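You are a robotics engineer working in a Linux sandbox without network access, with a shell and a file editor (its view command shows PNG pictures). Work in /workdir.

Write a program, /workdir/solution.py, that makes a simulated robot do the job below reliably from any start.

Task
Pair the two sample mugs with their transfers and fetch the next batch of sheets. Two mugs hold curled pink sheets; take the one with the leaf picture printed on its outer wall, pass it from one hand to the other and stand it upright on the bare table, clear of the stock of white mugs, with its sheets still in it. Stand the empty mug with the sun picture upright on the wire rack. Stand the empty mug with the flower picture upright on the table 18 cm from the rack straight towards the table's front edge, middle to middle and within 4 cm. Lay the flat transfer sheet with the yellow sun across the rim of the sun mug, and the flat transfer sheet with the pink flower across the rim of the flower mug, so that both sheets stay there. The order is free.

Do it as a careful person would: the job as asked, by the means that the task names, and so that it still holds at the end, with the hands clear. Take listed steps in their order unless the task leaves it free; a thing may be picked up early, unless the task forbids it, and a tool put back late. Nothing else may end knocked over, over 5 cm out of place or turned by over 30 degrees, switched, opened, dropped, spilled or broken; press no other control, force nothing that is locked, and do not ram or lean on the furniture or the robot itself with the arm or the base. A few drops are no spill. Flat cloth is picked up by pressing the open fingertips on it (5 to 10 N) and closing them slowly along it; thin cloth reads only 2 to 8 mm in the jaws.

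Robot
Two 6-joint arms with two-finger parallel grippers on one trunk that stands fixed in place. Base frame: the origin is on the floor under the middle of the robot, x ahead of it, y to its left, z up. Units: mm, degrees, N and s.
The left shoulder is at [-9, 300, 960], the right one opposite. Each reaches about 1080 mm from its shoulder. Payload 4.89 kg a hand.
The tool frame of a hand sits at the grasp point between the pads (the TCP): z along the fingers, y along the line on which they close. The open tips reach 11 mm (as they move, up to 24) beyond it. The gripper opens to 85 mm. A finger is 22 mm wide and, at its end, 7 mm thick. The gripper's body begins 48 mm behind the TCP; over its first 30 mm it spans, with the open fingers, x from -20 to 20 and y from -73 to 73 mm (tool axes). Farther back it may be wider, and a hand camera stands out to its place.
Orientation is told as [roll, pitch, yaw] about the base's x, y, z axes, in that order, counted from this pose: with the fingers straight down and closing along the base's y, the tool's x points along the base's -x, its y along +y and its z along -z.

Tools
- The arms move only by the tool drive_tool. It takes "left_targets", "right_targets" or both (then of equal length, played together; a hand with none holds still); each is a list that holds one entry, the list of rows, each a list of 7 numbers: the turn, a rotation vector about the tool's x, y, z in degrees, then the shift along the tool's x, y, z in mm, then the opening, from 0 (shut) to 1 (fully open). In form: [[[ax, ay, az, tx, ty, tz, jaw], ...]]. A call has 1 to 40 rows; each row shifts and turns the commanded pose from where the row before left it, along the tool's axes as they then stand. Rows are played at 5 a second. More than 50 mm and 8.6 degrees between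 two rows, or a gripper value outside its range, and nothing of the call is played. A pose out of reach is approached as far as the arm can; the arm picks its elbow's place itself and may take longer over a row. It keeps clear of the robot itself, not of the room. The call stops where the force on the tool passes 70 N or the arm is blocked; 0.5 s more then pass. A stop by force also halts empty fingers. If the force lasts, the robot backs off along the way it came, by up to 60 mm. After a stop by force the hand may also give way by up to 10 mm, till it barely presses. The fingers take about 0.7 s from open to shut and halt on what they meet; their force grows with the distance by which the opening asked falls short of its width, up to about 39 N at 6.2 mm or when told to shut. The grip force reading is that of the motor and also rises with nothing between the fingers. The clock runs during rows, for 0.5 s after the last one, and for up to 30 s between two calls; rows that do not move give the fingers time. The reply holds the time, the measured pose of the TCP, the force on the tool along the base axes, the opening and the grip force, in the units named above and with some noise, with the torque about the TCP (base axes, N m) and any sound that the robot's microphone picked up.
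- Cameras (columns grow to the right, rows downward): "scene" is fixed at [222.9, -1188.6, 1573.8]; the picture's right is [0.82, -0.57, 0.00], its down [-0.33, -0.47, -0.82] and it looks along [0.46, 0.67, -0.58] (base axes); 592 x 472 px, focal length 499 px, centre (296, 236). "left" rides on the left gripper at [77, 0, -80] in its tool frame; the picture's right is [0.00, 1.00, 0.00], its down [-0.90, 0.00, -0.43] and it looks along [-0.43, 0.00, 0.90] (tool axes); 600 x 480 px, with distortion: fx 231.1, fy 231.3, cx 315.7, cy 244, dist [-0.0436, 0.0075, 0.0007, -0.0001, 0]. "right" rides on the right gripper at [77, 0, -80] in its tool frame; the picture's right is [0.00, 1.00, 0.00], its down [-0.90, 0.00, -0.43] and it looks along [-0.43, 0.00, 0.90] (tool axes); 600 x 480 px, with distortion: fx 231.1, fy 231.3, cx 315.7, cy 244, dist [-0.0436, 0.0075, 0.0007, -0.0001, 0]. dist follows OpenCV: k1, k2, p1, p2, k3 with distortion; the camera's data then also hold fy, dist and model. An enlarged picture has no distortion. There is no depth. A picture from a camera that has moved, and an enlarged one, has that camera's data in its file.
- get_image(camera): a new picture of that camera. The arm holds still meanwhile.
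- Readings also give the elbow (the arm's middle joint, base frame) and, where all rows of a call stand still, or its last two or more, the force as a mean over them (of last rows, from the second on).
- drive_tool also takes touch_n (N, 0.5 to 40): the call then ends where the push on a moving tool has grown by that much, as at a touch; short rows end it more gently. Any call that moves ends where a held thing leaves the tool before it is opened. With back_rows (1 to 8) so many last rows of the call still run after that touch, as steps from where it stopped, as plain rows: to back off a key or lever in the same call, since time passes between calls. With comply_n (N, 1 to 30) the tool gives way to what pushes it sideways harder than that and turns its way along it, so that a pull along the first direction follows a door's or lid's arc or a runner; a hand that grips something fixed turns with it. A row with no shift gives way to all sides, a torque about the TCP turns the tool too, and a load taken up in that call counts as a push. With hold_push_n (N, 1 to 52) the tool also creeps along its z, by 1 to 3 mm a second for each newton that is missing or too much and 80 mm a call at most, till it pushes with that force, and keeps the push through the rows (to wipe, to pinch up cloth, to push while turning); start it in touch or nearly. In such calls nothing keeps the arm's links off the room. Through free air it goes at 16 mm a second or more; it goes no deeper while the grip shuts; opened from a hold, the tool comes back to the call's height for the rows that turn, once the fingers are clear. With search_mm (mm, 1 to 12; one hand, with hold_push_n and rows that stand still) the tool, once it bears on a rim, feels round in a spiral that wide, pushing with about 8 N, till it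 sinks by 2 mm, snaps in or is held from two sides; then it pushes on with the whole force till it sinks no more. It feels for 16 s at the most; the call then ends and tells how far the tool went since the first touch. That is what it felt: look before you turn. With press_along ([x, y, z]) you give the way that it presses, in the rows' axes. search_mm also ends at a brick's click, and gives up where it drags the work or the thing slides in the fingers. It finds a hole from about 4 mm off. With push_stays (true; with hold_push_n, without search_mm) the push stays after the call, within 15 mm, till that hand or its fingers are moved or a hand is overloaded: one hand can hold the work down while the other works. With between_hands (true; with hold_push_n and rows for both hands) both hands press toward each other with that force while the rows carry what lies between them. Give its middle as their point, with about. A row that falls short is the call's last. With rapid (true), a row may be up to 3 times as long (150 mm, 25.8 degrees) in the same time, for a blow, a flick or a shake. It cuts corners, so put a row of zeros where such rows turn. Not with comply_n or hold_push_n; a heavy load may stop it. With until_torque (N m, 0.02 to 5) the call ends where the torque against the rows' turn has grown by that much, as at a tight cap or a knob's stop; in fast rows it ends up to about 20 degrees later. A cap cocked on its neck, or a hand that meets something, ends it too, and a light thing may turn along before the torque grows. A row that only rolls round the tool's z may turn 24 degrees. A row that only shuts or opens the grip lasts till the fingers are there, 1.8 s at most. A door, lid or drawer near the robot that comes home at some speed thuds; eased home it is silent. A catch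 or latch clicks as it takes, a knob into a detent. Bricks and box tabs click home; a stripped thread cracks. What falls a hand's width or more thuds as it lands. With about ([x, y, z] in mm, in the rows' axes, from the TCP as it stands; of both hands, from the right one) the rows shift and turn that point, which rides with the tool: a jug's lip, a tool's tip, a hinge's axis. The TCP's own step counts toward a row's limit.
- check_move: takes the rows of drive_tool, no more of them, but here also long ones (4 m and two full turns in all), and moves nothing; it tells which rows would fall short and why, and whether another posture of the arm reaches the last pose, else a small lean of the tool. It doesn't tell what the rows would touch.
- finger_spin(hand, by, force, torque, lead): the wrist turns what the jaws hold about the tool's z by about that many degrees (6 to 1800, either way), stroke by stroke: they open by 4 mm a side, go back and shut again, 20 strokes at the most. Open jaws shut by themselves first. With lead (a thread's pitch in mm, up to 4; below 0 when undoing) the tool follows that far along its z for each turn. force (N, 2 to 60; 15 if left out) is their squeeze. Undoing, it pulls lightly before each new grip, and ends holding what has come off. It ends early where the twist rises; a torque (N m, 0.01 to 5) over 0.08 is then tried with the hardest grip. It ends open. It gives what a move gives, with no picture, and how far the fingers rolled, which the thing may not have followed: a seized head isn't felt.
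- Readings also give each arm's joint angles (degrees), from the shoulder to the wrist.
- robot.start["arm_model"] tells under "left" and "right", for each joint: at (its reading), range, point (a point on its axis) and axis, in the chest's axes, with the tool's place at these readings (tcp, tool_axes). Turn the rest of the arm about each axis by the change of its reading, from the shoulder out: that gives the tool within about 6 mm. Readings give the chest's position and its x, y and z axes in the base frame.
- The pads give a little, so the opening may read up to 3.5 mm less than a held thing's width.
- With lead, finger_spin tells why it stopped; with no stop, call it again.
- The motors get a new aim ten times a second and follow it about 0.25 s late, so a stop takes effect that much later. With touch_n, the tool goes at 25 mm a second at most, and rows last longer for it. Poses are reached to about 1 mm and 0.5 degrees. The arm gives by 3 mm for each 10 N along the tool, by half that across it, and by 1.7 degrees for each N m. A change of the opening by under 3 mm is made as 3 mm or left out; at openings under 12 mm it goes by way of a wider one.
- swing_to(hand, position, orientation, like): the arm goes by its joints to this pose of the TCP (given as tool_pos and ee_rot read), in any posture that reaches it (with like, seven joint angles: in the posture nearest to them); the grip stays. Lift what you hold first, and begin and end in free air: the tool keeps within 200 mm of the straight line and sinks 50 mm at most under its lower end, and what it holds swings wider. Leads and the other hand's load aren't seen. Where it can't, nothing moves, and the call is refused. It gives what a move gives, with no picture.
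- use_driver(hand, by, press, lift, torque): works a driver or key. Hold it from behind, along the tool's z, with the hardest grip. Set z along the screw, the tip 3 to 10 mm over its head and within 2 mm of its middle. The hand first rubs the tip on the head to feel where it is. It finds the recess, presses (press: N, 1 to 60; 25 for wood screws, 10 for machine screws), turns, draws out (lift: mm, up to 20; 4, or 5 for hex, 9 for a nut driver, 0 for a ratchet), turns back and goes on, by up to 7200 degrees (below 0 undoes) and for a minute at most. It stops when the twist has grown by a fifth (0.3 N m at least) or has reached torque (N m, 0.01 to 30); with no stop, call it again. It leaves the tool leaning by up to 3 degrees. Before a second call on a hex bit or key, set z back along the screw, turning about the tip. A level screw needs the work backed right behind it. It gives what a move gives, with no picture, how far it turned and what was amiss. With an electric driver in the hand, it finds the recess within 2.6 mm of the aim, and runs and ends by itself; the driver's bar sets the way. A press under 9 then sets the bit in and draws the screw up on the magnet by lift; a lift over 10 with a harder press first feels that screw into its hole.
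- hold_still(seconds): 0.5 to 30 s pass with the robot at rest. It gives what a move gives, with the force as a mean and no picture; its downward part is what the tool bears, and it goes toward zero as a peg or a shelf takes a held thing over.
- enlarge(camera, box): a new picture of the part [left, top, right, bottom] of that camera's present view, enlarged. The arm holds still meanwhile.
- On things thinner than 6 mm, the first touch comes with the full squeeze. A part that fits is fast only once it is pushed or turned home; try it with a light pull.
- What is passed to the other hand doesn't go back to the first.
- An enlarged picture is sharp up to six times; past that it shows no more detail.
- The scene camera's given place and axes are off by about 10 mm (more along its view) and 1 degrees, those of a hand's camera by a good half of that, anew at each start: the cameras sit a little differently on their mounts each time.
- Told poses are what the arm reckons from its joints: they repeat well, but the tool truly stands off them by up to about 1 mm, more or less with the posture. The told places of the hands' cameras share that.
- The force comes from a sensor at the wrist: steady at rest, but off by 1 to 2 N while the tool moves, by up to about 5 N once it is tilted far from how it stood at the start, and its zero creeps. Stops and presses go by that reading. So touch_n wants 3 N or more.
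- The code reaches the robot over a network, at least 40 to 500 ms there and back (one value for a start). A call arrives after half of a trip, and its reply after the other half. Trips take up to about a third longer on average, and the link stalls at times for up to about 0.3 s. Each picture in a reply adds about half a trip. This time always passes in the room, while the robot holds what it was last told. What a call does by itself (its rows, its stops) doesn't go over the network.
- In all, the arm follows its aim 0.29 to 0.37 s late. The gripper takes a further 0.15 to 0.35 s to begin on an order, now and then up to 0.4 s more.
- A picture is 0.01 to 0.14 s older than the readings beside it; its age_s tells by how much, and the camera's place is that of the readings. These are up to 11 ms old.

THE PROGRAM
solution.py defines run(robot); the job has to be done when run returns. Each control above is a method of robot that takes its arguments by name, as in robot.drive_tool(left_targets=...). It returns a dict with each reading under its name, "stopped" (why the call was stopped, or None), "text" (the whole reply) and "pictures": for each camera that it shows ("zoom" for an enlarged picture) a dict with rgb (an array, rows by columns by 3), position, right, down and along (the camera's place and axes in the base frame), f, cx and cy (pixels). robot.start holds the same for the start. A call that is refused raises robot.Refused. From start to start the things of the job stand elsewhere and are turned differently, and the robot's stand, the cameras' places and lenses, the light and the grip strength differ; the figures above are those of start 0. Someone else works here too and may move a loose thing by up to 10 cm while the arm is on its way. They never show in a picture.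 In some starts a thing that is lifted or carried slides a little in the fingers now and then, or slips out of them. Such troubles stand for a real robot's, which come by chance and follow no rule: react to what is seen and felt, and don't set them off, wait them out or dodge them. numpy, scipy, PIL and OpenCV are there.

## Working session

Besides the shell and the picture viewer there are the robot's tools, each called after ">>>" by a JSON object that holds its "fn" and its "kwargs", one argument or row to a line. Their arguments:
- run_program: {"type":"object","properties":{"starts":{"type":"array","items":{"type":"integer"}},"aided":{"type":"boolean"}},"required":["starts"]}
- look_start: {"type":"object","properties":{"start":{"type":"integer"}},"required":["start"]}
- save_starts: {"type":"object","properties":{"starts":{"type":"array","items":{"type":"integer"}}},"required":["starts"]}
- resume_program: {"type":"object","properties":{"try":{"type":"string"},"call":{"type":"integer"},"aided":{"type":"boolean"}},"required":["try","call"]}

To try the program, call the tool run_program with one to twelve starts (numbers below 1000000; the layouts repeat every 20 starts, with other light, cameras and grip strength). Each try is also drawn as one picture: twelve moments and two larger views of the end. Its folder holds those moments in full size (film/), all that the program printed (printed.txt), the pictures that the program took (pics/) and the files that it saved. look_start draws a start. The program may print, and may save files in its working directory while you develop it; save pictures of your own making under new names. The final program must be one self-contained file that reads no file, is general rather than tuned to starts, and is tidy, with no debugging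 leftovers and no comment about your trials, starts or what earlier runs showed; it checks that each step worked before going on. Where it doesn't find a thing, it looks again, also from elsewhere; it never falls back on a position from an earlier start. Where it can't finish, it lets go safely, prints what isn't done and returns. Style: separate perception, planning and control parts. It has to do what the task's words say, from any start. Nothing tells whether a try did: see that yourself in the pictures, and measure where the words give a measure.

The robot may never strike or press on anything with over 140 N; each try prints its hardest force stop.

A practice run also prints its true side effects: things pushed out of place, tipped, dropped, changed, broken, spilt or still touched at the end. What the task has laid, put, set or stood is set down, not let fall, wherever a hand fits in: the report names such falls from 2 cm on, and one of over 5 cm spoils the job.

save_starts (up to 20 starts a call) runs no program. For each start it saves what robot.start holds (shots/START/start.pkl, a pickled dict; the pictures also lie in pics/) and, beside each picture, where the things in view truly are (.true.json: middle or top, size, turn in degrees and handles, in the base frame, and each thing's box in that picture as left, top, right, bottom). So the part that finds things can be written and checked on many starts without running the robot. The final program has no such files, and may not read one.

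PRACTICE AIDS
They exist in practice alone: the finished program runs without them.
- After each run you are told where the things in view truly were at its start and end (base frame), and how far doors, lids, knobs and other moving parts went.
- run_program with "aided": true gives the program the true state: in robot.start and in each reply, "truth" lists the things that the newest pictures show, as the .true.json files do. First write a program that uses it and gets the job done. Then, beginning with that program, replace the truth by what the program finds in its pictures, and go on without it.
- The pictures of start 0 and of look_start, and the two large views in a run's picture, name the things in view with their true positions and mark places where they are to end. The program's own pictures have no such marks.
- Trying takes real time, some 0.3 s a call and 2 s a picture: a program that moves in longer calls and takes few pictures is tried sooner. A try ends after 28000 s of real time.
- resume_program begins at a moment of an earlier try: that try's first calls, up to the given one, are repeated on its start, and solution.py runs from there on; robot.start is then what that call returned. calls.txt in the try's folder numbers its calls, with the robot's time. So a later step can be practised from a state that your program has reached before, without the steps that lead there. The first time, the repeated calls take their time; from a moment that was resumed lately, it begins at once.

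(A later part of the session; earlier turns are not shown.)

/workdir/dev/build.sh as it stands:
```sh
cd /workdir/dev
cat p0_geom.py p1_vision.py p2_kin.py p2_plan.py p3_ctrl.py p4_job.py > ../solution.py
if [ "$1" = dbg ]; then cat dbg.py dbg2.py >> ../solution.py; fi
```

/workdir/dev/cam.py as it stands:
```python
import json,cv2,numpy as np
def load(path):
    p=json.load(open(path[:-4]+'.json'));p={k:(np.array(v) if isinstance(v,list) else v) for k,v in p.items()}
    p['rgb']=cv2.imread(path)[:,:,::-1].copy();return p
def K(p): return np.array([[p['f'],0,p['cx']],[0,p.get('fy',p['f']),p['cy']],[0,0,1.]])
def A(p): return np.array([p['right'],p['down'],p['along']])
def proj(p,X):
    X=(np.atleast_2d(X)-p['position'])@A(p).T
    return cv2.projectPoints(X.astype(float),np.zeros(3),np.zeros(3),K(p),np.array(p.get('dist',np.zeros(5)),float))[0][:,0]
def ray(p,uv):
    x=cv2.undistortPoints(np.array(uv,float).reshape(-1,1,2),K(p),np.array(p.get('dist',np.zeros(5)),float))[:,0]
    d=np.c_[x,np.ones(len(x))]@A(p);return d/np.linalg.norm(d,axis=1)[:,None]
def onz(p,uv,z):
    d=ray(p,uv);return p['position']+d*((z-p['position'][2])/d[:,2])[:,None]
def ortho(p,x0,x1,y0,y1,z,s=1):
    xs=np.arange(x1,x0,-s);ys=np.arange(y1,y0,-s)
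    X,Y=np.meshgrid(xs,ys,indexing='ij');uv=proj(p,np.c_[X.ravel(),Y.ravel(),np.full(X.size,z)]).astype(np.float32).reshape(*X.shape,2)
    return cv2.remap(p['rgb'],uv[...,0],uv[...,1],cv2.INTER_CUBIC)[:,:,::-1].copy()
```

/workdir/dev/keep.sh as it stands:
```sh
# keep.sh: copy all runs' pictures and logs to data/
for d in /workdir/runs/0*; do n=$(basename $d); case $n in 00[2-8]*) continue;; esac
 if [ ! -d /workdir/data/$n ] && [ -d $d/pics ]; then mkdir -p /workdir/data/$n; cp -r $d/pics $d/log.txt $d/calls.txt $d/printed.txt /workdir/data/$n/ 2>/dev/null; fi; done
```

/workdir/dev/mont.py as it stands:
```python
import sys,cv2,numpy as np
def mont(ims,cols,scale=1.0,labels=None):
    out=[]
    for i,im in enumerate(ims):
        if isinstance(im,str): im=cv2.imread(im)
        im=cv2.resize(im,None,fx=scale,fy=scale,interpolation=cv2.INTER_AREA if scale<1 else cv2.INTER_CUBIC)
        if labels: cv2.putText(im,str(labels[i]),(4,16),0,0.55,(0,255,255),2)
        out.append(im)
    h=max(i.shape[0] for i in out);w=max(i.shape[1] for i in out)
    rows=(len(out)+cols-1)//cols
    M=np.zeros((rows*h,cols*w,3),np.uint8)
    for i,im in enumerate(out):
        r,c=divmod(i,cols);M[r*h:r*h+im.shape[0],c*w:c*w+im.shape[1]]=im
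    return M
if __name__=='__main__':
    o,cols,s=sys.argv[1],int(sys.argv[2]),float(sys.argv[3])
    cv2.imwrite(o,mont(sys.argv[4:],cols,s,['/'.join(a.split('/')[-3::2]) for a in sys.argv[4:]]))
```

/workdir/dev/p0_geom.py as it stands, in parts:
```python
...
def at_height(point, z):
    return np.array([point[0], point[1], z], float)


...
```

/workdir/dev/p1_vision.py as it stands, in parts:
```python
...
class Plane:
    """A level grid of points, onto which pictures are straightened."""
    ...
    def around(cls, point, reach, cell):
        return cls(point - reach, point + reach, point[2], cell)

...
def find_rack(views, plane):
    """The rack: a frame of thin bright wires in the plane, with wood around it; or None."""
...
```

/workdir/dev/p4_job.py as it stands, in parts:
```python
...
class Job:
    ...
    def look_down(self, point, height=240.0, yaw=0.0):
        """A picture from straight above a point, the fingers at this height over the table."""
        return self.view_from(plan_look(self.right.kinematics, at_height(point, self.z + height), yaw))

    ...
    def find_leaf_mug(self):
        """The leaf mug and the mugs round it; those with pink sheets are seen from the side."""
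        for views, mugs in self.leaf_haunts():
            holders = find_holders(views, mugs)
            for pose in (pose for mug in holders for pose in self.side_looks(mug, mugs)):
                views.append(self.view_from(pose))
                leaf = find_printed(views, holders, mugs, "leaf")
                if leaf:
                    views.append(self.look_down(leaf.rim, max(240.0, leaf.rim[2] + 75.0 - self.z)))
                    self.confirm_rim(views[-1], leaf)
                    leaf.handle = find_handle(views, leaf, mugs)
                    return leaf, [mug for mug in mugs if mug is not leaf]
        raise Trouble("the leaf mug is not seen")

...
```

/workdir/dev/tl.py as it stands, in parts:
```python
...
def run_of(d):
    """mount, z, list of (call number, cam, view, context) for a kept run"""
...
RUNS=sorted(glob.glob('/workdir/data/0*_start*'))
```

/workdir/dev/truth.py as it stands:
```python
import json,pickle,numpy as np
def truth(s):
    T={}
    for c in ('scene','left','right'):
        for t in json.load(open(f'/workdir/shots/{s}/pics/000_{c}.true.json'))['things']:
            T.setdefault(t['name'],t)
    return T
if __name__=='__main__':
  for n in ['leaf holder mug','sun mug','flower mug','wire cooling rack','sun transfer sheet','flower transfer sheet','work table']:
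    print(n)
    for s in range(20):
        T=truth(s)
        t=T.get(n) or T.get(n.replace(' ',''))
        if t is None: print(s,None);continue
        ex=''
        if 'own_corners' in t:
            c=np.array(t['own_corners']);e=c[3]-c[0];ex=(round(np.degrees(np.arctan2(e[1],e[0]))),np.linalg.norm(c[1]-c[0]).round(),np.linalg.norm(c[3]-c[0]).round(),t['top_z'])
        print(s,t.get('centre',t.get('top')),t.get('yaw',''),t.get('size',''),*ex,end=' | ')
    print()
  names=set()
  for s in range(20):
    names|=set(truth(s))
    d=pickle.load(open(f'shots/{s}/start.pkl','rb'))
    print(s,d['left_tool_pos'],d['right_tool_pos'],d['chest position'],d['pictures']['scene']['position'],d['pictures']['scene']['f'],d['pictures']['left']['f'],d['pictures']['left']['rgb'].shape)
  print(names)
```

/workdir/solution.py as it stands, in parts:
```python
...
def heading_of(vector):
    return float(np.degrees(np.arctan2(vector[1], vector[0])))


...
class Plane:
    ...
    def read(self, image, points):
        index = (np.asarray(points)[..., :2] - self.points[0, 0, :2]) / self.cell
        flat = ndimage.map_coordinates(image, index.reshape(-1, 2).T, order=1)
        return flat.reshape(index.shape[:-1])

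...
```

```bash
cd /workdir && python3 - <<'EOF'
p='dev/p4_job.py';s=open(p).read()
s=s.replace('''                    views.append(self.look_down(leaf.rim, max(240.0, leaf.rim[2] + 75.0 - self.z)))
''','''                    height = max(self.safe_height, leaf.rim[2] + 75.0) - self.z
                    yaw = heading_of(leaf.rim - self.right.kinematics.base) - 150.0
                    views.append(self.look_down(leaf.rim, height, yaw))
''')
open(p,'w').write(s)
EOF
bash dev/build.sh dbg && python3 -c "exec(open('solution.py').read())"
```

```text
(no output)
```

>>> {"fn": "run_program", "kwargs": {
  "starts": [215,236,257]
}}

```text
start 215: the program ran to its end; ended at 344 s after 154 calls; force stops 0; side effects: none; picture: runs/012_start215/film.png
truly, at the start (base frame, mm): leaf holder mug middle [806.0, -825.0, 903.0], turned 128.0 degrees; work table top [686.0, 305.0, 760.0], turned -90.0 degrees; sun mug middle [647.0, -360.0, 808.0], turned 0.0 degrees; cooling rack top [749.0, -35.0, 780.0], turned -90.0 degrees; sun transfer sheet middle [470.0, -350.0, 760.0], its own corners [[419.0, -311.0, 760.0], [428.0, -399.0, 760.0], [521.0, -389.0, 760.0], [512.0, -301.0, 760.0]], 100% lying open; flower mug middle [847.0, -360.0, 808.0], turned 0.0 degrees; flower transfer sheet middle [460.0, -210.0, 760.0], its own corners [[420.0, -160.0, 760.0], [407.0, -247.0, 760.0], [500.0, -260.0, 760.0], [513.0, -173.0, 760.0]], 100% lying open; wire cooling rack middle [749.0, -35.0, 770.0], turned -90.0 degrees; blank mug middle [474.0, -781.0, 808.0], turned -138.0 degrees; blank mug middle [484.0, -696.0, 808.0], turned -49.0 degrees; blank mug middle [463.0, -865.0, 808.0], turned -121.0 degrees; tape strip middle [582.0, -776.0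, 934.0], its own corners [[569.0, -753.0, 932.0], [560.0, -761.0, 932.0], [596.0, -799.0, 937.0], [604.0, -791.0, 937.0]], 100% lying open; blank mug middle [482.0, -611.0, 808.0], turned -53.0 degrees; blank mug middle [481.0, -942.0, 808.0], turned -128.0 degrees; tape strip middle [615.0, -811.0, 951.0], its own corners [[604.0, -791.0, 937.0], [596.0, -799.0, 937.0], [625.0, -831.0, 966.0], [634.0, -822.0, 966.0]], 100% lying open
truly, at the end (base frame, mm): leaf holder mug middle [754.0, 245.0, 808.0], turned -59.0 degrees; work table top [686.0, 305.0, 760.0], turned -90.0 degrees; sun mug middle [763.0, -36.0, 828.0], turned 3.0 degrees; cooling rack top [749.0, -35.0, 780.0], turned -90.0 degrees; sun transfer sheet middle [743.0, -36.0, 876.0], its own corners [[682.0, -15.0, 875.0], [718.0, -95.0, 875.0], [804.0, -57.0, 875.0], [768.0, 24.0, 875.0]], 100% lying open; flower mug middle [585.0, -35.0, 808.0], turned -2.0 degrees; flower transfer sheet middle [566.0, -33.0, 856.0], its own corners [[503.0, -18.0, 855.0], [547.0, -95.0, 855.0], [628.0, -48.0, 855.0], [585.0, 28.0, 855.0]], 100% lying open; blank mug middle [510.0, -507.0, 808.0], turned 44.0 degrees; leaf transfer sheet middle [732.0, 274.0, 814.0], its own corners [[715.0, 241.0, 767.0], [766.0, 288.0, 767.0], [767.0, 288.0, 861.0], [714.0, 240.0, 861.0]], 5% lying open; blank mug middle [592.0, -493.0, 808.0], turned 45.0 degrees; leaf transfer sheet middle [737.0, 271.0, 814.0], its own corners [[715.0, 240.0, 767.0], [773.0, 281.0, 767.0], [774.0, 280.0, 861.0], [715.0, 240.0, 861.0]], 6% lying open; hills transfer sheet middle [739.0, 265.0, 814.0], its own corners [[723.0, 231.0, 767.0], [774.0, 280.0, 767.0], [774.0, 280.0, 861.0], [723.0, 231.0, 861.0]], 5% lying open; blank mug middle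 [675.0, -480.0, 808.0], turned 39.0 degrees; blank mug middle [584.0, -575.0, 808.0], turned 44.0 degrees; blank mug middle [482.0, -611.0, 808.0], turned -53.0 degrees; blank mug middle [733.0, -502.0, 808.0], turned -131.0 degrees
truly, parts that move: tape roll turns from 0 (shut) to 360 (open) degrees: 3.3 at the start, 3.3 to 3.3 on the way, 3.3 at the end; brown gift box lid turns from 0 (shut) to 125 (open) degrees: -0 at the start, -0 to -0 on the way, -0 at the end
The job is done.

start 236: the program ran to its end; ended at 365 s after 156 calls; force stops 0; side effects: none; picture: runs/012_start236/film.png
truly, at the start (base frame, mm): leaf holder mug middle [756.0, -875.0, 903.0], turned 128.0 degrees; work table top [636.0, 255.0, 760.0], turned -90.0 degrees; sun mug middle [597.0, -410.0, 808.0], turned 0.0 degrees; cooling rack top [700.0, -209.0, 780.0], turned -90.0 degrees; sun transfer sheet middle [420.0, -400.0, 760.0], its own corners [[369.0, -361.0, 760.0], [378.0, -449.0, 760.0], [471.0, -439.0, 760.0], [462.0, -351.0, 760.0]], 100% lying open; flower mug middle [792.0, -395.0, 808.0], turned 121.0 degrees; flower transfer sheet middle [410.0, -260.0, 760.0], its own corners [[370.0, -210.0, 760.0], [357.0, -297.0, 760.0], [450.0, -310.0, 760.0], [463.0, -223.0, 760.0]], 100% lying open; blank mug middle [434.0, -746.0, 808.0], turned -49.0 degrees; blank mug middle [424.0, -831.0, 808.0], turned -138.0 degrees; blank mug middle [413.0, -915.0, 808.0], turned -121.0 degrees; blank mug middle [432.0, -661.0, 808.0], turned -53.0 degrees; wire cooling rack middle [700.0, -209.0, 770.0], turned -90.0 degrees; tape strip middle [532.0, -826.0, 934.0], its own corners [[519.0, -803.0, 932.0], [510.0, -811.0, 932.0], [545.0, -849.0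, 937.0], [554.0, -841.0, 937.0]], 100% lying open; blank mug middle [431.0, -992.0, 808.0], turned -128.0 degrees; blank mug middle [501.0, -702.0, 808.0], turned 118.0 degrees; blank mug middle [460.0, -557.0, 808.0], turned 44.0 degrees
truly, at the end (base frame, mm): leaf holder mug middle [745.0, 107.0, 808.0], turned -54.0 degrees; sun mug middle [717.0, -211.0, 828.0], turned 0.0 degrees; cooling rack top [700.0, -209.0, 780.0], turned -90.0 degrees; sun transfer sheet middle [696.0, -209.0, 876.0], its own corners [[635.0, -188.0, 875.0], [671.0, -269.0, 875.0], [757.0, -230.0, 875.0], [721.0, -150.0, 875.0]], 100% lying open; flower mug middle [510.0, -223.0, 808.0], turned -122.0 degrees; flower transfer sheet middle [517.0, -207.0, 856.0], its own corners [[458.0, -180.0, 854.0], [486.0, -264.0, 855.0], [575.0, -234.0, 855.0], [548.0, -151.0, 855.0]], 100% lying open; wire cooling rack middle [700.0, -209.0, 770.0], turned -90.0 degrees; blank mug middle [542.0, -543.0, 808.0], turned 45.0 degrees; blank mug middle [460.0, -557.0, 808.0], turned 44.0 degrees; blank mug middle [625.0, -530.0, 808.0], turned 39.0 degrees; mug press middle [665.0, 727.0, 827.0], turned -90.0 degrees; leaf transfer sheet middle [722.0, 134.0, 814.0], its own corners [[706.0, 100.0, 767.0], [756.0, 149.0, 767.0], [756.0, 149.0, 861.0], [706.0, 100.0, 861.0]], 6% lying open; blank mug middle [683.0, -552.0, 808.0], turned -131.0 degrees; leaf transfer sheet middle [727.0, 131.0, 814.0], its own corners [[706.0, 100.0, 767.0], [763.0, 142.0, 767.0], [763.0, 143.0, 861.0], [706.0, 99.0, 861.0]], 5% lying open; hills transfer sheet middle [729.0, 127.0, 814.0], its own corners [[714.0, 92.0, 767.0], [764.0, 142.0, 767.0], [764.0, 142.0, 861.0], [714.0, 92.0, 861.0]], 5% lying open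; brown gift box lid middle [906.0, 499.0, 864.0], turned to -0.0 degrees (shut 0.0, open 125.0)
truly, parts that move: brown gift box lid turns from 0 (shut) to 125 (open) degrees: -0 at the start, -0 to -0 on the way, -0 at the end; tape roll turns from 0 (shut) to 360 (open) degrees: 3.3 at the start, 3.3 to 3.3 on the way, 3.3 at the end
The job is done.

start 257: the program ran to its end; ended at 348 s after 154 calls; force stops 0; side effects: none; picture: runs/012_start257/film.png
truly, at the start (base frame, mm): leaf holder mug middle [806.0, -825.0, 903.0], turned 128.0 degrees; work table top [686.0, 305.0, 760.0], turned -90.0 degrees; sun mug middle [647.0, -360.0, 808.0], turned 0.0 degrees; cooling rack top [745.0, 5.0, 780.0], turned -90.0 degrees; sun transfer sheet middle [470.0, -350.0, 760.0], its own corners [[419.0, -311.0, 760.0], [428.0, -399.0, 760.0], [521.0, -389.0, 760.0], [512.0, -301.0, 760.0]], 100% lying open; flower mug middle [847.0, -360.0, 808.0], turned 0.0 degrees; flower transfer sheet middle [460.0, -210.0, 760.0], its own corners [[420.0, -160.0, 760.0], [407.0, -247.0, 760.0], [500.0, -260.0, 760.0], [513.0, -173.0, 760.0]], 100% lying open; wire cooling rack middle [745.0, 5.0, 770.0], turned -90.0 degrees; blank mug middle [474.0, -781.0, 808.0], turned -138.0 degrees; blank mug middle [463.0, -865.0, 808.0], turned -121.0 degrees; blank mug middle [484.0, -696.0, 808.0], turned -49.0 degrees; tape strip middle [583.0, -776.0, 934.0], its own corners [[569.0, -753.0, 932.0], [560.0, -761.0, 932.0], [596.0, -799.0, 937.0], [604.0, -791.0, 937.0]], 100% lying open; blank mug middle [482.0, -611.0, 808.0], turned -53.0 degrees; blank mug middle [481.0, -942.0, 808.0], turned -128.0 degrees; tape strip middle [615.0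, -811.0, 951.0], its own corners [[605.0, -791.0, 937.0], [596.0, -799.0, 937.0], [625.0, -830.0, 966.0], [634.0, -822.0, 966.0]], 100% lying open; blank mug middle [569.0, -857.0, 808.0], turned -30.0 degrees
truly, at the end (base frame, mm): leaf holder mug middle [739.0, 307.0, 808.0], turned -49.0 degrees; work table top [686.0, 305.0, 760.0], turned -90.0 degrees; sun mug middle [762.0, 2.0, 828.0], turned 1.0 degrees; cooling rack top [745.0, 5.0, 780.0], turned -90.0 degrees; sun transfer sheet middle [743.0, 4.0, 876.0], its own corners [[682.0, 24.0, 874.0], [719.0, -56.0, 875.0], [804.0, -17.0, 875.0], [767.0, 63.0, 875.0]], 100% lying open; flower mug middle [583.0, 4.0, 808.0], turned 0.0 degrees; flower transfer sheet middle [564.0, 5.0, 856.0], its own corners [[501.0, 17.0, 854.0], [548.0, -58.0, 855.0], [627.0, -7.0, 855.0], [580.0, 67.0, 855.0]], 100% lying open; leaf transfer sheet middle [712.0, 332.0, 814.0], its own corners [[701.0, 296.0, 767.0], [744.0, 352.0, 767.0], [745.0, 351.0, 861.0], [701.0, 296.0, 861.0]], 6% lying open; leaf transfer sheet middle [718.0, 330.0, 814.0], its own corners [[701.0, 296.0, 767.0], [752.0, 345.0, 767.0], [753.0, 345.0, 861.0], [702.0, 295.0, 861.0]], 6% lying open; hills transfer sheet middle [721.0, 324.0, 814.0], its own corners [[711.0, 288.0, 767.0], [753.0, 345.0, 767.0], [753.0, 345.0, 861.0], [712.0, 288.0, 861.0]], 5% lying open; blank mug middle [510.0, -507.0, 808.0], turned 44.0 degrees; blank mug middle [592.0, -493.0, 808.0], turned 45.0 degrees; blank mug middle [675.0, -479.0, 808.0], turned 39.0 degrees; blank mug middle [584.0, -575.0, 808.0], turned 44.0 degrees; blank mug middle [482.0, -611.0, 808.0], turned -53.0 degrees; blank mug middle [733.0, -502.0, 808.0], turned -131.0 degrees
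truly, parts that move: tape roll turns from 0 (shut) to 360 (open) degrees: 3.3 at the start, 3.3 to 3.3 on the way, 3.3 at the end; brown gift box lid turns from 0 (shut) to 125 (open) degrees: -0 at the start, -0 to -0 on the way, -0 at the end
The job is done.
```

```bash
cd /workdir && bash dev/keep.sh; cut -c1-210 data/012_start236/log.txt | sed -n '13,200p' | grep -v "^[0-9]* get_image" | cut -c1-190
```

```text
12 t=28.2 r p=[479.9, -259.8, 1000.2] r=[0.1, 19.8, -140.2] F=[0.2, 0.4, 0.0] M=[-0.04, 0.05, 0.03] w=85.2 g=0.0 
# calibrate (758.8, [-0.76, -4.43, 5.31, 0.08, -0.06, 0.22])
# find_front_edge Edge(point=array([ 276.5, -284. ,  758.8]), inward=np.float64(-0.08675779608455025))
# find_rack (array([ 700. , -210. ,  779.3]), 0.0)
# find_sheets {'flower': (array([ 410.4, -261. ,  758.8]), -8.0), 'sun': (array([ 420.3, -401.3,  758.8]), 6.0)}
# find_printed ('sun', Mug(rim=array([ 580. , -410. ,  854.3]), strength=0.7996702194213867, handle=None), [{'sun': 285, 'flower': 0, 'leaf': 0}])
# find_handle -3.0
# find_printed ('flower', Mug(rim=array([ 800. , -410. ,  854.3]), strength=0.790978193283081, handle=None), [{'sun': 63, 'flower': 428, 'leaf': 0}])
# find_handle 123.0
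# >>>> fetch_leaf_mug
# find_holders []
14 t=45.5 r p=[701.8, -759.5, 1099.7] r=[-0.2, 25.1, 169.9] F=[-0.6, 0.1, 0.2] M=[0.01, -0.05, 0.03] w=85.2 g=0.1 
16 t=47.9 r p=[729.3, -900.1, 1069.6] r=[0.2, 29.9, 160.1] F=[-1.0, 0.3, -0.2] M=[0.0, -0.12, 0.02] w=85.2 g=0.2 
# find_holders [(array([ 766. , -890. ,  949.8]), 0.61, 0.023)]
18 t=51.1 r p=[683.0, -1040.3, 1024.9] r=[-0.1, 27.9, 161.6] F=[-0.8, 0.3, -0.3] M=[-0.02, -0.1, 0.02] w=85.2 g=0.1 
# find_printed ('leaf', Mug(rim=array([ 766. , -890. ,  949.8]), strength=0.6102867126464844, handle=None), [{'sun': 0, 'flower': 0, 'leaf': 281}])
20 t=53.9 r p=[690.4, -884.8, 1024.4] r=[0.2, 0.1, 176.3] F=[-0.2, 0.1, -0.4] M=[-0.01, -0.02, 0.02] w=85.2 g=0.0 
# fit_rim (array([ 767. , -889.4,  949.3]), 'guess', array([ 766. , -890. ,  949.8]))
# find_handle 126.0
# >>>> lift_leaf_mug
22 t=56.7 r p=[767.3, -889.7, 1024.6] r=[0.0, 28.0, 150.0] F=[-1.2, 0.3, 0.1] M=[-0.01, -0.13, 0.03] w=85.2 g=0.0 
23 t=58.8 r p=[766.4, -889.4, 977.5] r=[0.0, 27.9, 150.0] F=[-0.7, 0.2, 0.0] M=[0.02, -0.08, 0.04] w=85.2 g=0.1 
# fit_rim (array([ 767. , -889. ,  949.2]), 'guess', array([ 767. , -889.4,  949.8]))
25 t=62.5 r p=[767.1, -888.6, 937.5] r=[0.0, 28.0, 150.0] F=[-0.9, 0.1, 0.1] M=[0.02, -0.08, 0.05] w=85.2 g=0.0 
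26 t=64.4 r p=[767.2, -888.6, 937.7] r=[0.0, 28.0, 150.0] F=[-0.82, 0.01, 0.19] M=[0.03, -0.04, 0.03] w=79.5 g=34.5 
27 t=66.7 r p=[767.3, -888.4, 957.2] r=[0.0, 28.0, 150.0] F=[-1.5, 0.1, -4.0] M=[-0.03, -0.21, 0.05] w=79.5 g=34.6 
28 t=69.4 r p=[767.3, -889.8, 1063.4] r=[0.0, 27.9, 150.0] F=[-0.9, -0.1, -3.2] M=[0.04, -0.11, 0.04] w=79.5 g=34.1 
29 t=76.3 r p=[558.2, 40.7, 1064.3] r=[0.0, 27.8, -58.2] F=[1.0, 0.3, -3.9] M=[-0.01, 0.12, 0.06] w=79.2 g=33.2 
30 t=79.6 r p=[557.1, 40.2, 894.0] r=[0.1, 27.9, -57.7] F=[1.2, 0.4, -3.5] M=[-0.03, 0.16, 0.09] w=79.2 g=33.6 
# >>>> hand_over
# fit_rim (array([558.7,  37.8, 900.6]), 'guess', array([557.1,  40.2, 906. ]))
32 t=81.4 r p=[557.5, 40.0, 879.7] r=[0.1, 27.9, -57.7] F=[0.9, 0.2, -3.0] M=[-0.03, 0.09, 0.06] w=79.2 g=33.0 
33 t=86.5 l p=[512.0, 113.8, 826.3] r=[0.1, 74.9, 122.3] F=[-0.7, -1.0, -3.4] M=[-0.34, -0.27, 0.2] w=85.2 g=0.0 
# fit_rim (array([558.8,  37.7, 885.8]), 'guess', array([557.4,  40.2, 891.1]))
35 t=88.7 l p=[532.6, 79.7, 826.6] r=[0.3, 74.8, 122.5] F=[-0.8, -0.8, -3.7] M=[-0.38, -0.27, 0.17] w=85.2 g=0.0 
36 t=92.4 l p=[559.2, 38.0, 825.9] r=[-0.7, 75.3, 121.6] F=[-1.2, -0.7, -3.4] M=[-0.37, -0.28, 0.24] w=85.2 g=0.0 
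37 t=94.3 l p=[559.3, 38.4, 825.9] r=[-0.8, 75.3, 121.3] F=[-1.25, -0.96, -3.42] M=[-0.32, -0.27, 0.34] w=79.2 g=34.7 
38 t=96.0 r p=[557.5, 40.2, 879.0] r=[-0.2, 28.3, -58.1] F=[0.92, 0.24, -1.18] M=[-0.05, 0.1, 0.06] w=85.2 g=0.1 
39 t=98.5 r p=[571.5, 15.4, 932.8] r=[-0.1, 28.3, -58.1] F=[0.9, 0.1, -0.9] M=[0.02, 0.13, 0.05] w=85.2 g=0.1 
40 t=101.0 r p=[520.5, -220.3, 1059.3] r=[0.4, 20.2, -89.8] F=[0.4, 0.5, -0.3] M=[-0.05, 0.07, 0.05] w=85.2 g=0.0 
# >>>> stand_leaf_mug
41 t=103.1 l p=[648.0, 79.0, 825.6] r=[0.4, 74.8, 135.4] F=[-1.4, -1.6, -3.8] M=[-0.29, -0.42, 0.33] w=79.2 g=34.6 
42 t=105.4 l p=[736.8, 119.3, 825.1] r=[0.6, 75.2, 144.6] F=[-1.5, -1.7, -3.2] M=[-0.15, -0.39, 0.34] w=79.2 g=34.5 
43 t=109.7 l p=[737.0, 119.4, 794.2] r=[0.6, 75.5, 144.5] F=[-1.3, -1.7, -3.0] M=[-0.25, -0.47, 0.27] w=79.2 g=34.2 ["stopped in row 17 (left hand): the force on the tool changed by as much 
44 t=111.3 l p=[737.0, 119.4, 794.3] r=[0.7, 75.0, 144.6] F=[-1.38, -1.39, -3.21] M=[-0.19, -0.37, 0.27] w=85.2 g=0.0 
45 t=114.2 l p=[688.2, 154.3, 794.4] r=[0.6, 75.1, 144.5] F=[-1.3, -1.9, -3.1] M=[-0.15, -0.38, 0.34] w=85.2 g=0.1 
46 t=116.3 l p=[688.2, 154.3, 914.6] r=[0.7, 75.0, 144.7] F=[-1.0, -1.1, -3.9] M=[-0.26, -0.47, 0.27] w=85.2 g=0.1 
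48 t=120.5 l p=[558.5, 409.6, 1059.7] r=[75.2, 0.0, -98.0] F=[-1.6, -1.4, -3.8] M=[0.0, -0.62, 0.25] w=85.2 g=0.1 
# pinkness 0.06
# >>>> move_mug sun
49 t=124.8 r p=[747.3, -209.7, 998.4] r=[0.0, 0.1, 0.1] F=[-0.4, -0.1, 0.2] M=[0.02, -0.05, 0.01] w=85.2 g=0.0 
# find_rack (array([ 700. , -210. ,  779.3]), 0.0)
51 t=129.4 r p=[657.3, -410.3, 999.2] r=[0.0, 0.1, 0.1] F=[0.2, 0.4, -0.4] M=[-0.04, 0.03, 0.01] w=85.2 g=0.0 
# fit_rim (array([ 580.4, -410.8,  852.9]), 'guess', array([ 580. , -410. ,  854.3]))
# find_handle 0.0
53 t=134.3 r p=[542.9, -410.2, 887.4] r=[0.2, -0.1, -90.3] F=[-0.3, 0.3, 0.4] M=[-0.03, -0.06, 0.0] w=85.2 g=0.0 
# fit_rim (array([ 579.8, -410.1,  854. ]), 'guess', array([ 580.4, -410.8,  854.3]))
55 t=136.6 r p=[542.9, -410.2, 887.6] r=[0.2, -0.1, -90.3] F=[-0.62, 0.18, 0.25] M=[-0.03, -0.12, 0.0] w=37.5 g=0.0 
56 t=139.5 r p=[542.1, -409.8, 846.4] r=[0.1, -0.1, -89.8] F=[-0.3, 0.1, 0.4] M=[-0.01, -0.05, 0.01] w=37.5 g=0.0 
57 t=141.8 r p=[542.0, -409.9, 846.5] r=[0.2, -0.1, -89.9] F=[-0.29, 0.12, 0.34] M=[-0.04, -0.1, -0.05] w=6.0 g=34.6 
58 t=144.1 r p=[542.2, -410.3, 890.3] r=[-0.1, 0.1, -89.8] F=[-0.3, 0.5, -3.4] M=[-0.04, 0.07, 0.0] w=6.0 g=34.2 
59 t=146.3 r p=[603.2, -310.3, 889.6] r=[0.0, 0.3, -89.8] F=[-0.5, -0.3, -3.7] M=[0.06, 0.05, 0.0] w=6.0 g=34.3 
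60 t=148.6 r p=[662.6, -210.0, 888.7] r=[0.0, 0.0, -90.3] F=[-0.6, -0.4, -3.3] M=[0.07, 0.05, 0.0] w=6.0 g=34.5 
62 t=152.4 r p=[662.2, -210.6, 866.3] r=[0.2, -0.1, -90.3] F=[0.1, 0.0, -2.1] M=[-0.01, 0.01, 0.02] w=6.0 g=34.7 ["stopped in row 13 (right hand): the force on the tool changed by as much as
63 t=154.9 r p=[662.3, -210.5, 866.6] r=[-0.1, -0.5, -90.3] F=[-0.2, 0.23, -0.13] M=[0.0, -0.03, 0.0] w=38.1 g=0.1 
64 t=156.7 r p=[662.6, -210.5, 916.9] r=[-0.1, -0.5, -90.3] F=[-0.1, 0.1, -0.5] M=[0.0, -0.01, -0.01] w=38.1 g=0.0 
65 t=161.2 r p=[776.8, -210.8, 997.9] r=[0.1, -0.1, -0.1] F=[-0.4, 0.0, -0.1] M=[0.0, -0.05, 0.0] w=85.2 g=0.1 
# fit_rim (array([ 700.2, -211.7,  872.5]), 'guess', array([ 700. , -210. ,  874.8]))
# find_handle 0.0
# >>>> move_mug flower
# >>>> slide_to_edge flower
67 t=164.5 r p=[487.5, -261.6, 999.2] r=[0.1, -0.2, -0.1] F=[-0.2, 0.2, 0.1] M=[-0.02, -0.02, 0.01] w=85.2 g=0.0 
# find_sheets {'flower': (array([ 410.4, -260.8,  758.8]), -8.1), 'sun': (array([ 420.3, -401.2,  758.8]), 5.9)}
69 t=168.1 r p=[429.5, -263.1, 838.4] r=[0.2, 0.4, -7.9] F=[-0.3, 0.3, 0.0] M=[-0.03, -0.03, 0.01] w=85.2 g=0.1 
# find_sheets {'sun': (array([ 420.1, -401.7,  758.8]), 6.4), 'flower': (array([ 410.3, -260.8,  758.8]), -8.0)}
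71 t=170.7 r p=[430.7, -263.6, 794.7] r=[0.0, -0.1, -7.9] F=[-0.2, 0.2, 0.1] M=[-0.02, -0.03, 0.02] w=41.7 g=0.1 
72 t=173.4 r p=[430.5, -263.5, 783.0] r=[0.0, -0.1, -8.4] F=[-0.1, 0.1, 0.4] M=[-0.01, -0.02, 0.01] w=41.7 g=0.1 ["stopped in row 9 (right hand): the force on the tool changed by as much as 
73 t=177.5 r p=[308.4, -201.1, 782.8] r=[0.0, -0.1, 0.1] F=[0.8, -1.1, 5.8] M=[0.0, -0.08, 0.01] w=41.7 g=0.2 
74 t=179.4 r p=[307.3, -200.9, 801.2] r=[0.0, 0.1, 0.1] F=[-0.1, 0.3, -0.4] M=[-0.04, 0.0, -0.01] w=41.7 g=0.0 
75 t=182.5 r p=[414.6, -199.6, 909.1] r=[0.0, 0.0, 0.1] F=[-0.3, -0.1, 0.1] M=[0.03, -0.04, 0.0] w=85.2 g=0.1 
# find_sheets {'flower': (array([ 287.9, -201.3,  758.8]), 0.4)}
77 t=187.1 r p=[747.4, -211.6, 998.3] r=[0.0, 0.1, 0.1] F=[-0.5, 0.0, 0.2] M=[0.0, -0.06, 0.0] w=85.2 g=0.0 
# find_rack (array([ 700. , -210. ,  779.3]), 0.0)
79 t=191.8 r p=[876.4, -411.2, 999.5] r=[0.0, 0.1, -0.4] F=[-0.7, 0.6, -0.1] M=[-0.07, -0.1, -0.01] w=85.2 g=0.0 
# fit_rim (array([ 801.4, -410.8,  852.9]), 'guess', array([ 800. , -410. ,  854.3]))
# find_handle 120.0
81 t=195.3 r p=[820.3, -377.7, 888.0] r=[-0.1, -0.1, -29.9] F=[-0.5, 0.4, 0.2] M=[-0.06, -0.07, 0.01] w=85.2 g=0.1 
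# fit_rim (array([ 800.9, -410.3,  853.6]), 'guess', array([ 801.4, -410.8,  854.3]))
83 t=197.6 r p=[820.3, -377.6, 888.1] r=[-0.1, -0.1, -29.9] F=[-0.38, 0.41, 0.08] M=[-0.03, -0.06, 0.01] w=38.1 g=0.1 
84 t=200.5 r p=[820.0, -377.2, 846.3] r=[-0.1, -0.1, -29.9] F=[-0.3, 0.5, 0.3] M=[-0.06, -0.05, 0.02] w=38.1 g=0.1 
85 t=202.8 r p=[820.2, -377.2, 846.4] r=[-0.1, -0.2, -29.8] F=[-0.29, 0.22, 0.38] M=[-0.06, -0.06, 0.05] w=6.0 g=34.1 
86 t=204.5 r p=[820.4, -378.3, 868.7] r=[0.3, -0.1, -30.4] F=[-0.3, -0.1, -3.4] M=[0.12, -0.1, 0.0] w=6.0 g=33.6 
87 t=207.8 r p=[558.4, -358.6, 870.3] r=[-0.1, 0.1, -29.8] F=[0.1, -0.2, -3.2] M=[0.13, -0.05, 0.0] w=6.0 g=34.0 
88 t=212.1 r p=[482.2, -206.6, 868.8] r=[0.1, -0.2, 84.9] F=[0.0, -0.6, -3.4] M=[0.1, 0.08, 0.0] w=6.0 g=33.9 
90 t=215.8 r p=[482.2, -206.3, 846.7] r=[-0.1, -0.1, 84.9] F=[-0.2, 0.0, -2.6] M=[0.05, 0.03, 0.01] w=6.0 g=33.7 ["stopped in row 13 (right hand): the force on the tool changed by as much as
91 t=218.5 r p=[482.2, -206.3, 846.9] r=[-0.1, -0.1, 84.9] F=[-0.59, -0.08, -0.11] M=[0.04, -0.05, 0.01] w=38.1 g=0.1 
92 t=220.4 r p=[482.2, -206.4, 897.1] r=[-0.2, -0.1, 84.9] F=[-0.4, 0.1, 0.0] M=[0.01, -0.07, -0.02] w=38.1 g=0.1 
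93 t=224.8 r p=[597.4, -209.5, 998.0] r=[0.0, 0.5, 0.1] F=[-0.7, 0.1, -0.2] M=[-0.02, -0.11, -0.01] w=85.2 g=0.1 
# fit_rim (array([ 519.9, -209.7,  853.4]), 'guess', array([ 520. , -209.7,  854.3]))
# find_handle -123.0
# >>>> lay_sheet flower
# >>>> slide_to_edge flower
95 t=228.5 r p=[395.5, -201.2, 908.2] r=[-0.3, 0.0, 0.2] F=[-0.4, 0.2, 0.6] M=[-0.03, -0.07, 0.01] w=85.2 g=0.0 
# find_sheets {'flower': (array([ 287.9, -201.5,  758.8]), 0.4)}
97 t=233.0 r p=[557.9, -277.8, 999.3] r=[0.3, -0.1, -60.3] F=[-0.4, 0.2, 0.1] M=[-0.02, -0.06, 0.01] w=85.2 g=0.1 
# fit_rim (array([ 519.8, -209.7,  852.8]), 'guess', array([ 519.9, -209.7,  854.3]))
# find_handle -123.0
99 t=234.9 r p=[557.6, -277.7, 1069.5] r=[0.3, 0.2, -60.2] F=[-0.1, 0.3, -0.3] M=[-0.04, -0.03, 0.0] w=85.2 g=0.0 
# laying_heading -69.0
# >>>> take_sheet flower
100 t=239.7 l p=[242.2, -110.5, 850.6] r=[74.4, 14.7, -176.9] F=[0.0, -1.6, -2.5] M=[-0.28, -0.02, 0.07] w=30.0 g=0.0 
101 t=242.0 l p=[242.5, -111.1, 771.6] r=[74.6, 14.1, -177.3] F=[-0.6, -1.5, -2.8] M=[-0.34, -0.07, 0.13] w=30.0 g=0.1 
102 t=244.9 l p=[246.9, -149.0, 761.1] r=[74.2, 14.4, -177.0] F=[0.2, -1.4, -2.9] M=[-0.33, 0.0, 0.02] w=30.0 g=0.1 
103 t=247.2 l p=[246.9, -149.0, 761.1] r=[74.5, 14.8, -176.9] F=[0.05, -1.41, -2.59] M=[-0.25, 0.0, 0.02] w=1.2 g=34.3 
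# sheet_in_hand [56.6 34.1]
104 t=250.2 l p=[248.4, -150.0, 930.3] r=[74.5, 14.2, -177.1] F=[-0.2, -1.9, -3.2] M=[-0.34, -0.05, 0.06] w=1.2 g=34.8 
105 t=253.1 l p=[431.1, -78.8, 932.0] r=[89.9, 12.1, -159.1] F=[-1.2, -1.7, -3.7] M=[-0.47, -0.16, 0.28] w=1.2 g=35.3 
# fit_rim (array([ 519.9, -210.2,  853.5]), 'guess', array([ 519.8, -209.7,  854.3]))
107 t=255.6 l p=[476.8, -176.8, 926.2] r=[89.9, 12.1, -159.0] F=[-0.8, -1.6, -4.4] M=[-0.52, -0.19, 0.25] w=1.2 g=34.7 
108 t=257.9 l p=[477.1, -176.9, 878.9] r=[89.9, 12.2, -159.0] F=[-1.0, -2.1, -4.2] M=[-0.5, -0.2, 0.29] w=1.2 g=34.8 
109 t=260.9 l p=[465.2, -166.9, 858.3] r=[90.2, -0.1, -158.9] F=[-1.3, -2.3, -3.2] M=[-0.38, -0.17, 0.34] w=1.2 g=34.8 
# find_sheets {'flower': (array([ 519. , -206.1,  854.3]), 18.4)}
# sheet_in_hand [55.9 36.1]
111 t=263.6 l p=[463.9, -169.4, 856.6] r=[90.2, 0.0, -158.9] F=[-1.0, -2.1, -3.9] M=[-0.46, -0.18, 0.29] w=1.2 g=34.7 
112 t=265.5 l p=[464.8, -170.0, 856.3] r=[90.1, 0.0, -158.9] F=[-0.98, -1.89, -3.61] M=[-0.46, -0.16, 0.26] w=21.3 g=0.1 
113 t=267.8 l p=[446.1, -122.6, 856.8] r=[90.1, 0.0, -159.3] F=[-0.8, -2.4, -4.0] M=[-0.52, -0.19, 0.24] w=21.3 g=0.0 
114 t=272.5 l p=[558.9, 410.1, 1061.0] r=[74.6, -0.1, -98.1] F=[-2.1, -1.5, -3.8] M=[0.0, -0.61, 0.27] w=21.3 g=0.1 
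# find_sheets {'flower': (array([ 517.7, -208.6,  854.3]), 18.3)}
# >>>> lay_sheet sun
# >>>> slide_to_edge sun
116 t=276.6 r p=[498.1, -401.8, 999.0] r=[-0.1, 0.2, 0.0] F=[-0.2, 0.2, 0.4] M=[0.0, -0.03, 0.01] w=85.2 g=0.0 
# find_sheets {'sun': (array([ 420.4, -401.1,  758.8]), 6.0)}
118 t=280.2 r p=[440.8, -398.7, 838.1] r=[0.2, -0.2, 6.0] F=[0.1, -0.1, 0.3] M=[0.03, 0.01, 0.0] w=85.2 g=0.0 
# find_sheets {'sun': (array([ 420.4, -400.7,  758.8]), 6.1)}
120 t=282.8 r p=[440.5, -399.3, 794.0] r=[-0.2, 0.1, 6.0] F=[-0.4, 0.0, 0.4] M=[0.0, -0.06, 0.0] w=41.7 g=0.0 
121 t=285.4 r p=[440.8, -399.4, 782.7] r=[-0.2, 0.1, 6.0] F=[-0.5, -0.1, 0.6] M=[0.07, -0.05, 0.01] w=41.7 g=0.1 ["stopped in row 9 (right hand): the force on the tool changed by as much as 
122 t=291.7 r p=[306.9, -200.1, 782.9] r=[-0.1, -0.2, -0.1] F=[0.4, -0.7, 3.0] M=[0.05, -0.05, -0.01] w=41.7 g=0.1 
123 t=293.6 r p=[306.9, -200.2, 802.0] r=[-0.1, -0.2, -0.1] F=[-0.4, 0.4, -0.5] M=[-0.04, -0.06, -0.01] w=41.7 g=0.2 
124 t=296.7 r p=[415.1, -200.3, 908.7] r=[0.3, -0.1, -0.1] F=[-0.7, -0.1, -0.2] M=[0.0, -0.1, 0.0] w=85.2 g=0.0 
# find_sheets {'sun': (array([ 287.3, -199.3,  758.8]), -0.2)}
126 t=301.3 r p=[739.0, -277.3, 998.6] r=[-0.2, 0.1, -59.9] F=[-0.8, 0.1, 0.3] M=[-0.01, -0.1, -0.01] w=85.2 g=0.0 
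# fit_rim (array([ 700. , -211.4,  872.5]), 'guess', array([ 700.2, -211.7,  874.8]))
# find_handle 0.0
128 t=303.1 r p=[739.0, -277.3, 1068.8] r=[-0.1, 0.0, -59.9] F=[-0.3, -0.3, 0.0] M=[0.04, -0.05, -0.02] w=85.2 g=0.0 
# laying_heading -63.0
# >>>> take_sheet sun
129 t=307.8 l p=[242.8, -108.8, 852.2] r=[74.4, 14.6, -177.0] F=[-0.1, -1.2, -2.4] M=[-0.26, -0.02, 0.05] w=30.3 g=0.1 
130 t=310.1 l p=[241.7, -108.3, 770.8] r=[74.9, 14.2, -176.9] F=[-0.4, -1.6, -2.7] M=[-0.33, -0.04, 0.1] w=30.3 g=0.0 
131 t=312.9 l p=[248.2, -147.2, 760.6] r=[74.5, 14.6, -177.0] F=[-0.5, -1.7, -2.7] M=[-0.32, -0.05, 0.13] w=30.3 g=0.1 
132 t=315.0 l p=[248.2, -147.1, 760.5] r=[74.5, 14.6, -177.0] F=[-0.52, -1.56, -2.94] M=[-0.37, -0.05, 0.11] w=1.2 g=34.7 
# sheet_in_hand [56.9 33.6]
133 t=318.1 l p=[246.4, -147.1, 930.4] r=[74.4, 14.5, -177.0] F=[-0.3, -1.7, -3.4] M=[-0.38, -0.04, 0.09] w=1.2 g=34.7 
134 t=322.2 l p=[598.7, -91.0, 952.1] r=[90.0, 12.0, -153.1] F=[-1.1, -2.1, -4.2] M=[-0.52, -0.27, 0.34] w=1.2 g=35.0 
# fit_rim (array([ 700.2, -211.7,  873.3]), 'guess', array([ 700. , -211.4,  874.8]))
136 t=324.7 l p=[653.7, -184.0, 946.4] r=[90.0, 12.0, -153.1] F=[-1.3, -2.1, -4.4] M=[-0.51, -0.28, 0.36] w=1.2 g=34.8 
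137 t=327.0 l p=[654.6, -182.1, 899.4] r=[90.0, 12.0, -153.1] F=[-1.4, -2.4, -4.1] M=[-0.47, -0.25, 0.39] w=1.2 g=35.1 
```

View /workdir/runs/012_start236/film.png

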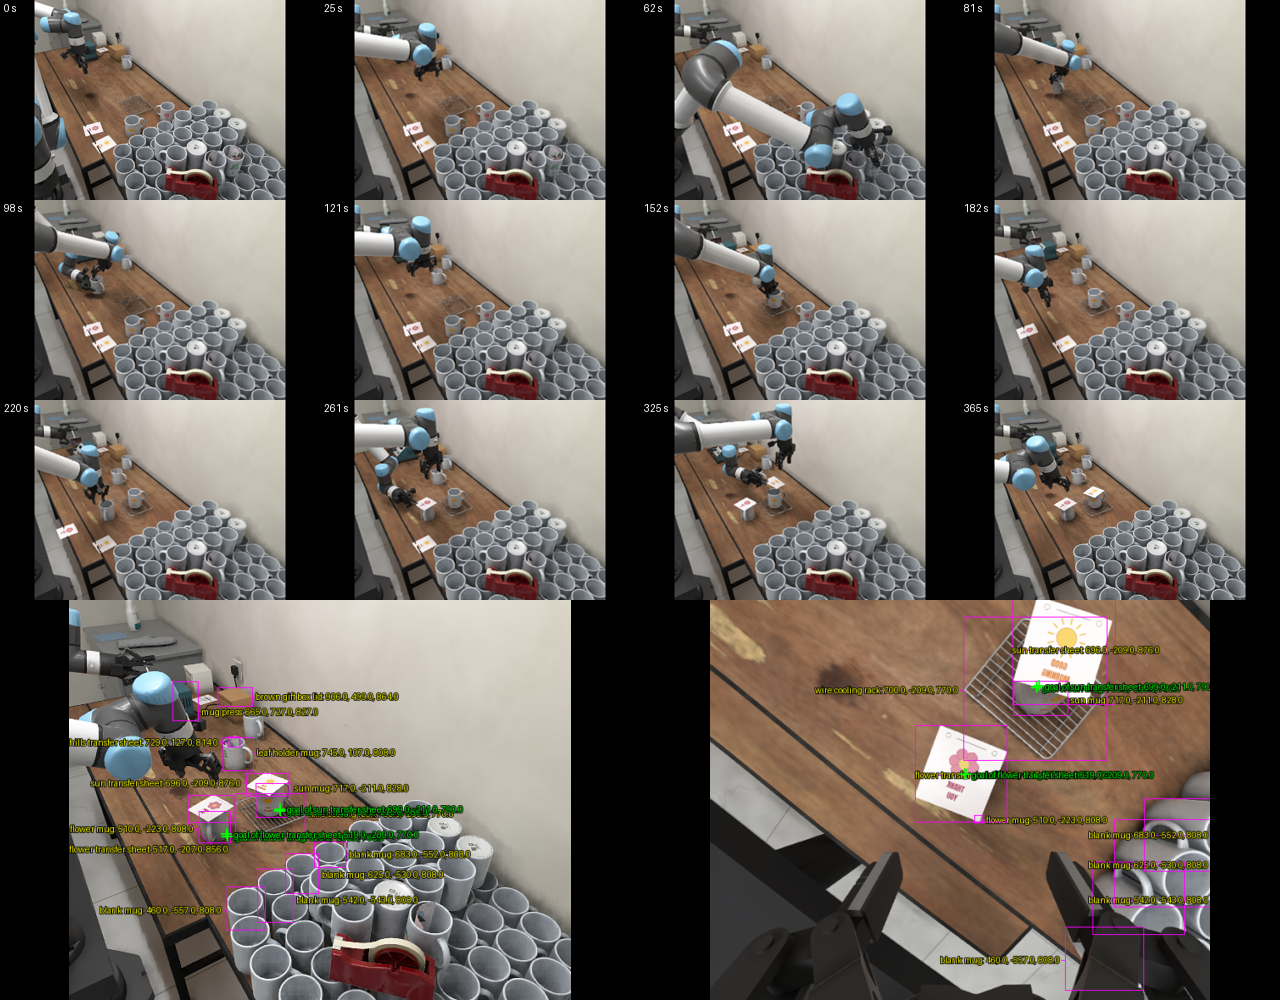

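```bash
cd /workdir/dev && cat > t_7.py <<'EOF'
from tl import *
ims=[]
for d in RUNS[-3:]:
    z,V=run_of(d)
    A=[v for v in V if v.ctx=='fetch_leaf_mug']
    ims.append(cv2.imread(A[2].file))
    B=[v for v in V if v.ctx=='move_mug sun']
    v=B[3];v.masked=False
    ims.append(cv2.imread(v.file))
    print(find_rack([v],Plane.around(at_height(v.tool.p,z+20.5),260.,2.)))
    print([l for l in open(d+'/log.txt') if l.startswith(("# find_printed ('leaf","# find_holders"))])
cv2.imwrite('../v/a.png',mont(ims,2))
EOF
python3 t_7.py
```

```text
Rectangle(centre=array([749.2, -35.8, 779.9]), angle=0.0, size=array([152., 177.]))
['# find_holders []\n', '# find_holders [(array([ 816. , -838. ,  950.4]), 0.62, 0.027), (array([ 738. , -820. ,  950.4]), 0.64, 0.018)]\n', "# find_printed ('leaf', Mug(rim=array([ 816. , -838. ,  950.4]), strength=0.6180071234703064, handle=None), [{'sun': 0, 'flower': 0, 'leaf': 306}, {'sun': 0, 'flower': 0, 'leaf': 0}])\n"]
Rectangle(centre=array([ 700.6, -210. ,  779.3]), angle=0.0, size=array([152., 177.]))
['# find_holders []\n', '# find_holders [(array([ 766. , -890. ,  949.8]), 0.61, 0.023)]\n', "# find_printed ('leaf', Mug(rim=array([ 766. , -890. ,  949.8]), strength=0.6102867126464844, handle=None), [{'sun': 0, 'flower': 0, 'leaf': 281}])\n"]
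Rectangle(centre=array([746.9,   5.9, 780.6]), angle=0.0, size=array([152., 177.]))
['# find_holders []\n', '# find_holders [(array([ 818. , -838. ,  951.1]), 0.6, 0.027)]\n', "# find_printed ('leaf', Mug(rim=array([ 818. , -838. ,  951.1]), strength=0.5980628132820129, handle=None), [{'sun': 0, 'flower': 0, 'leaf': 319}])\n"]
```

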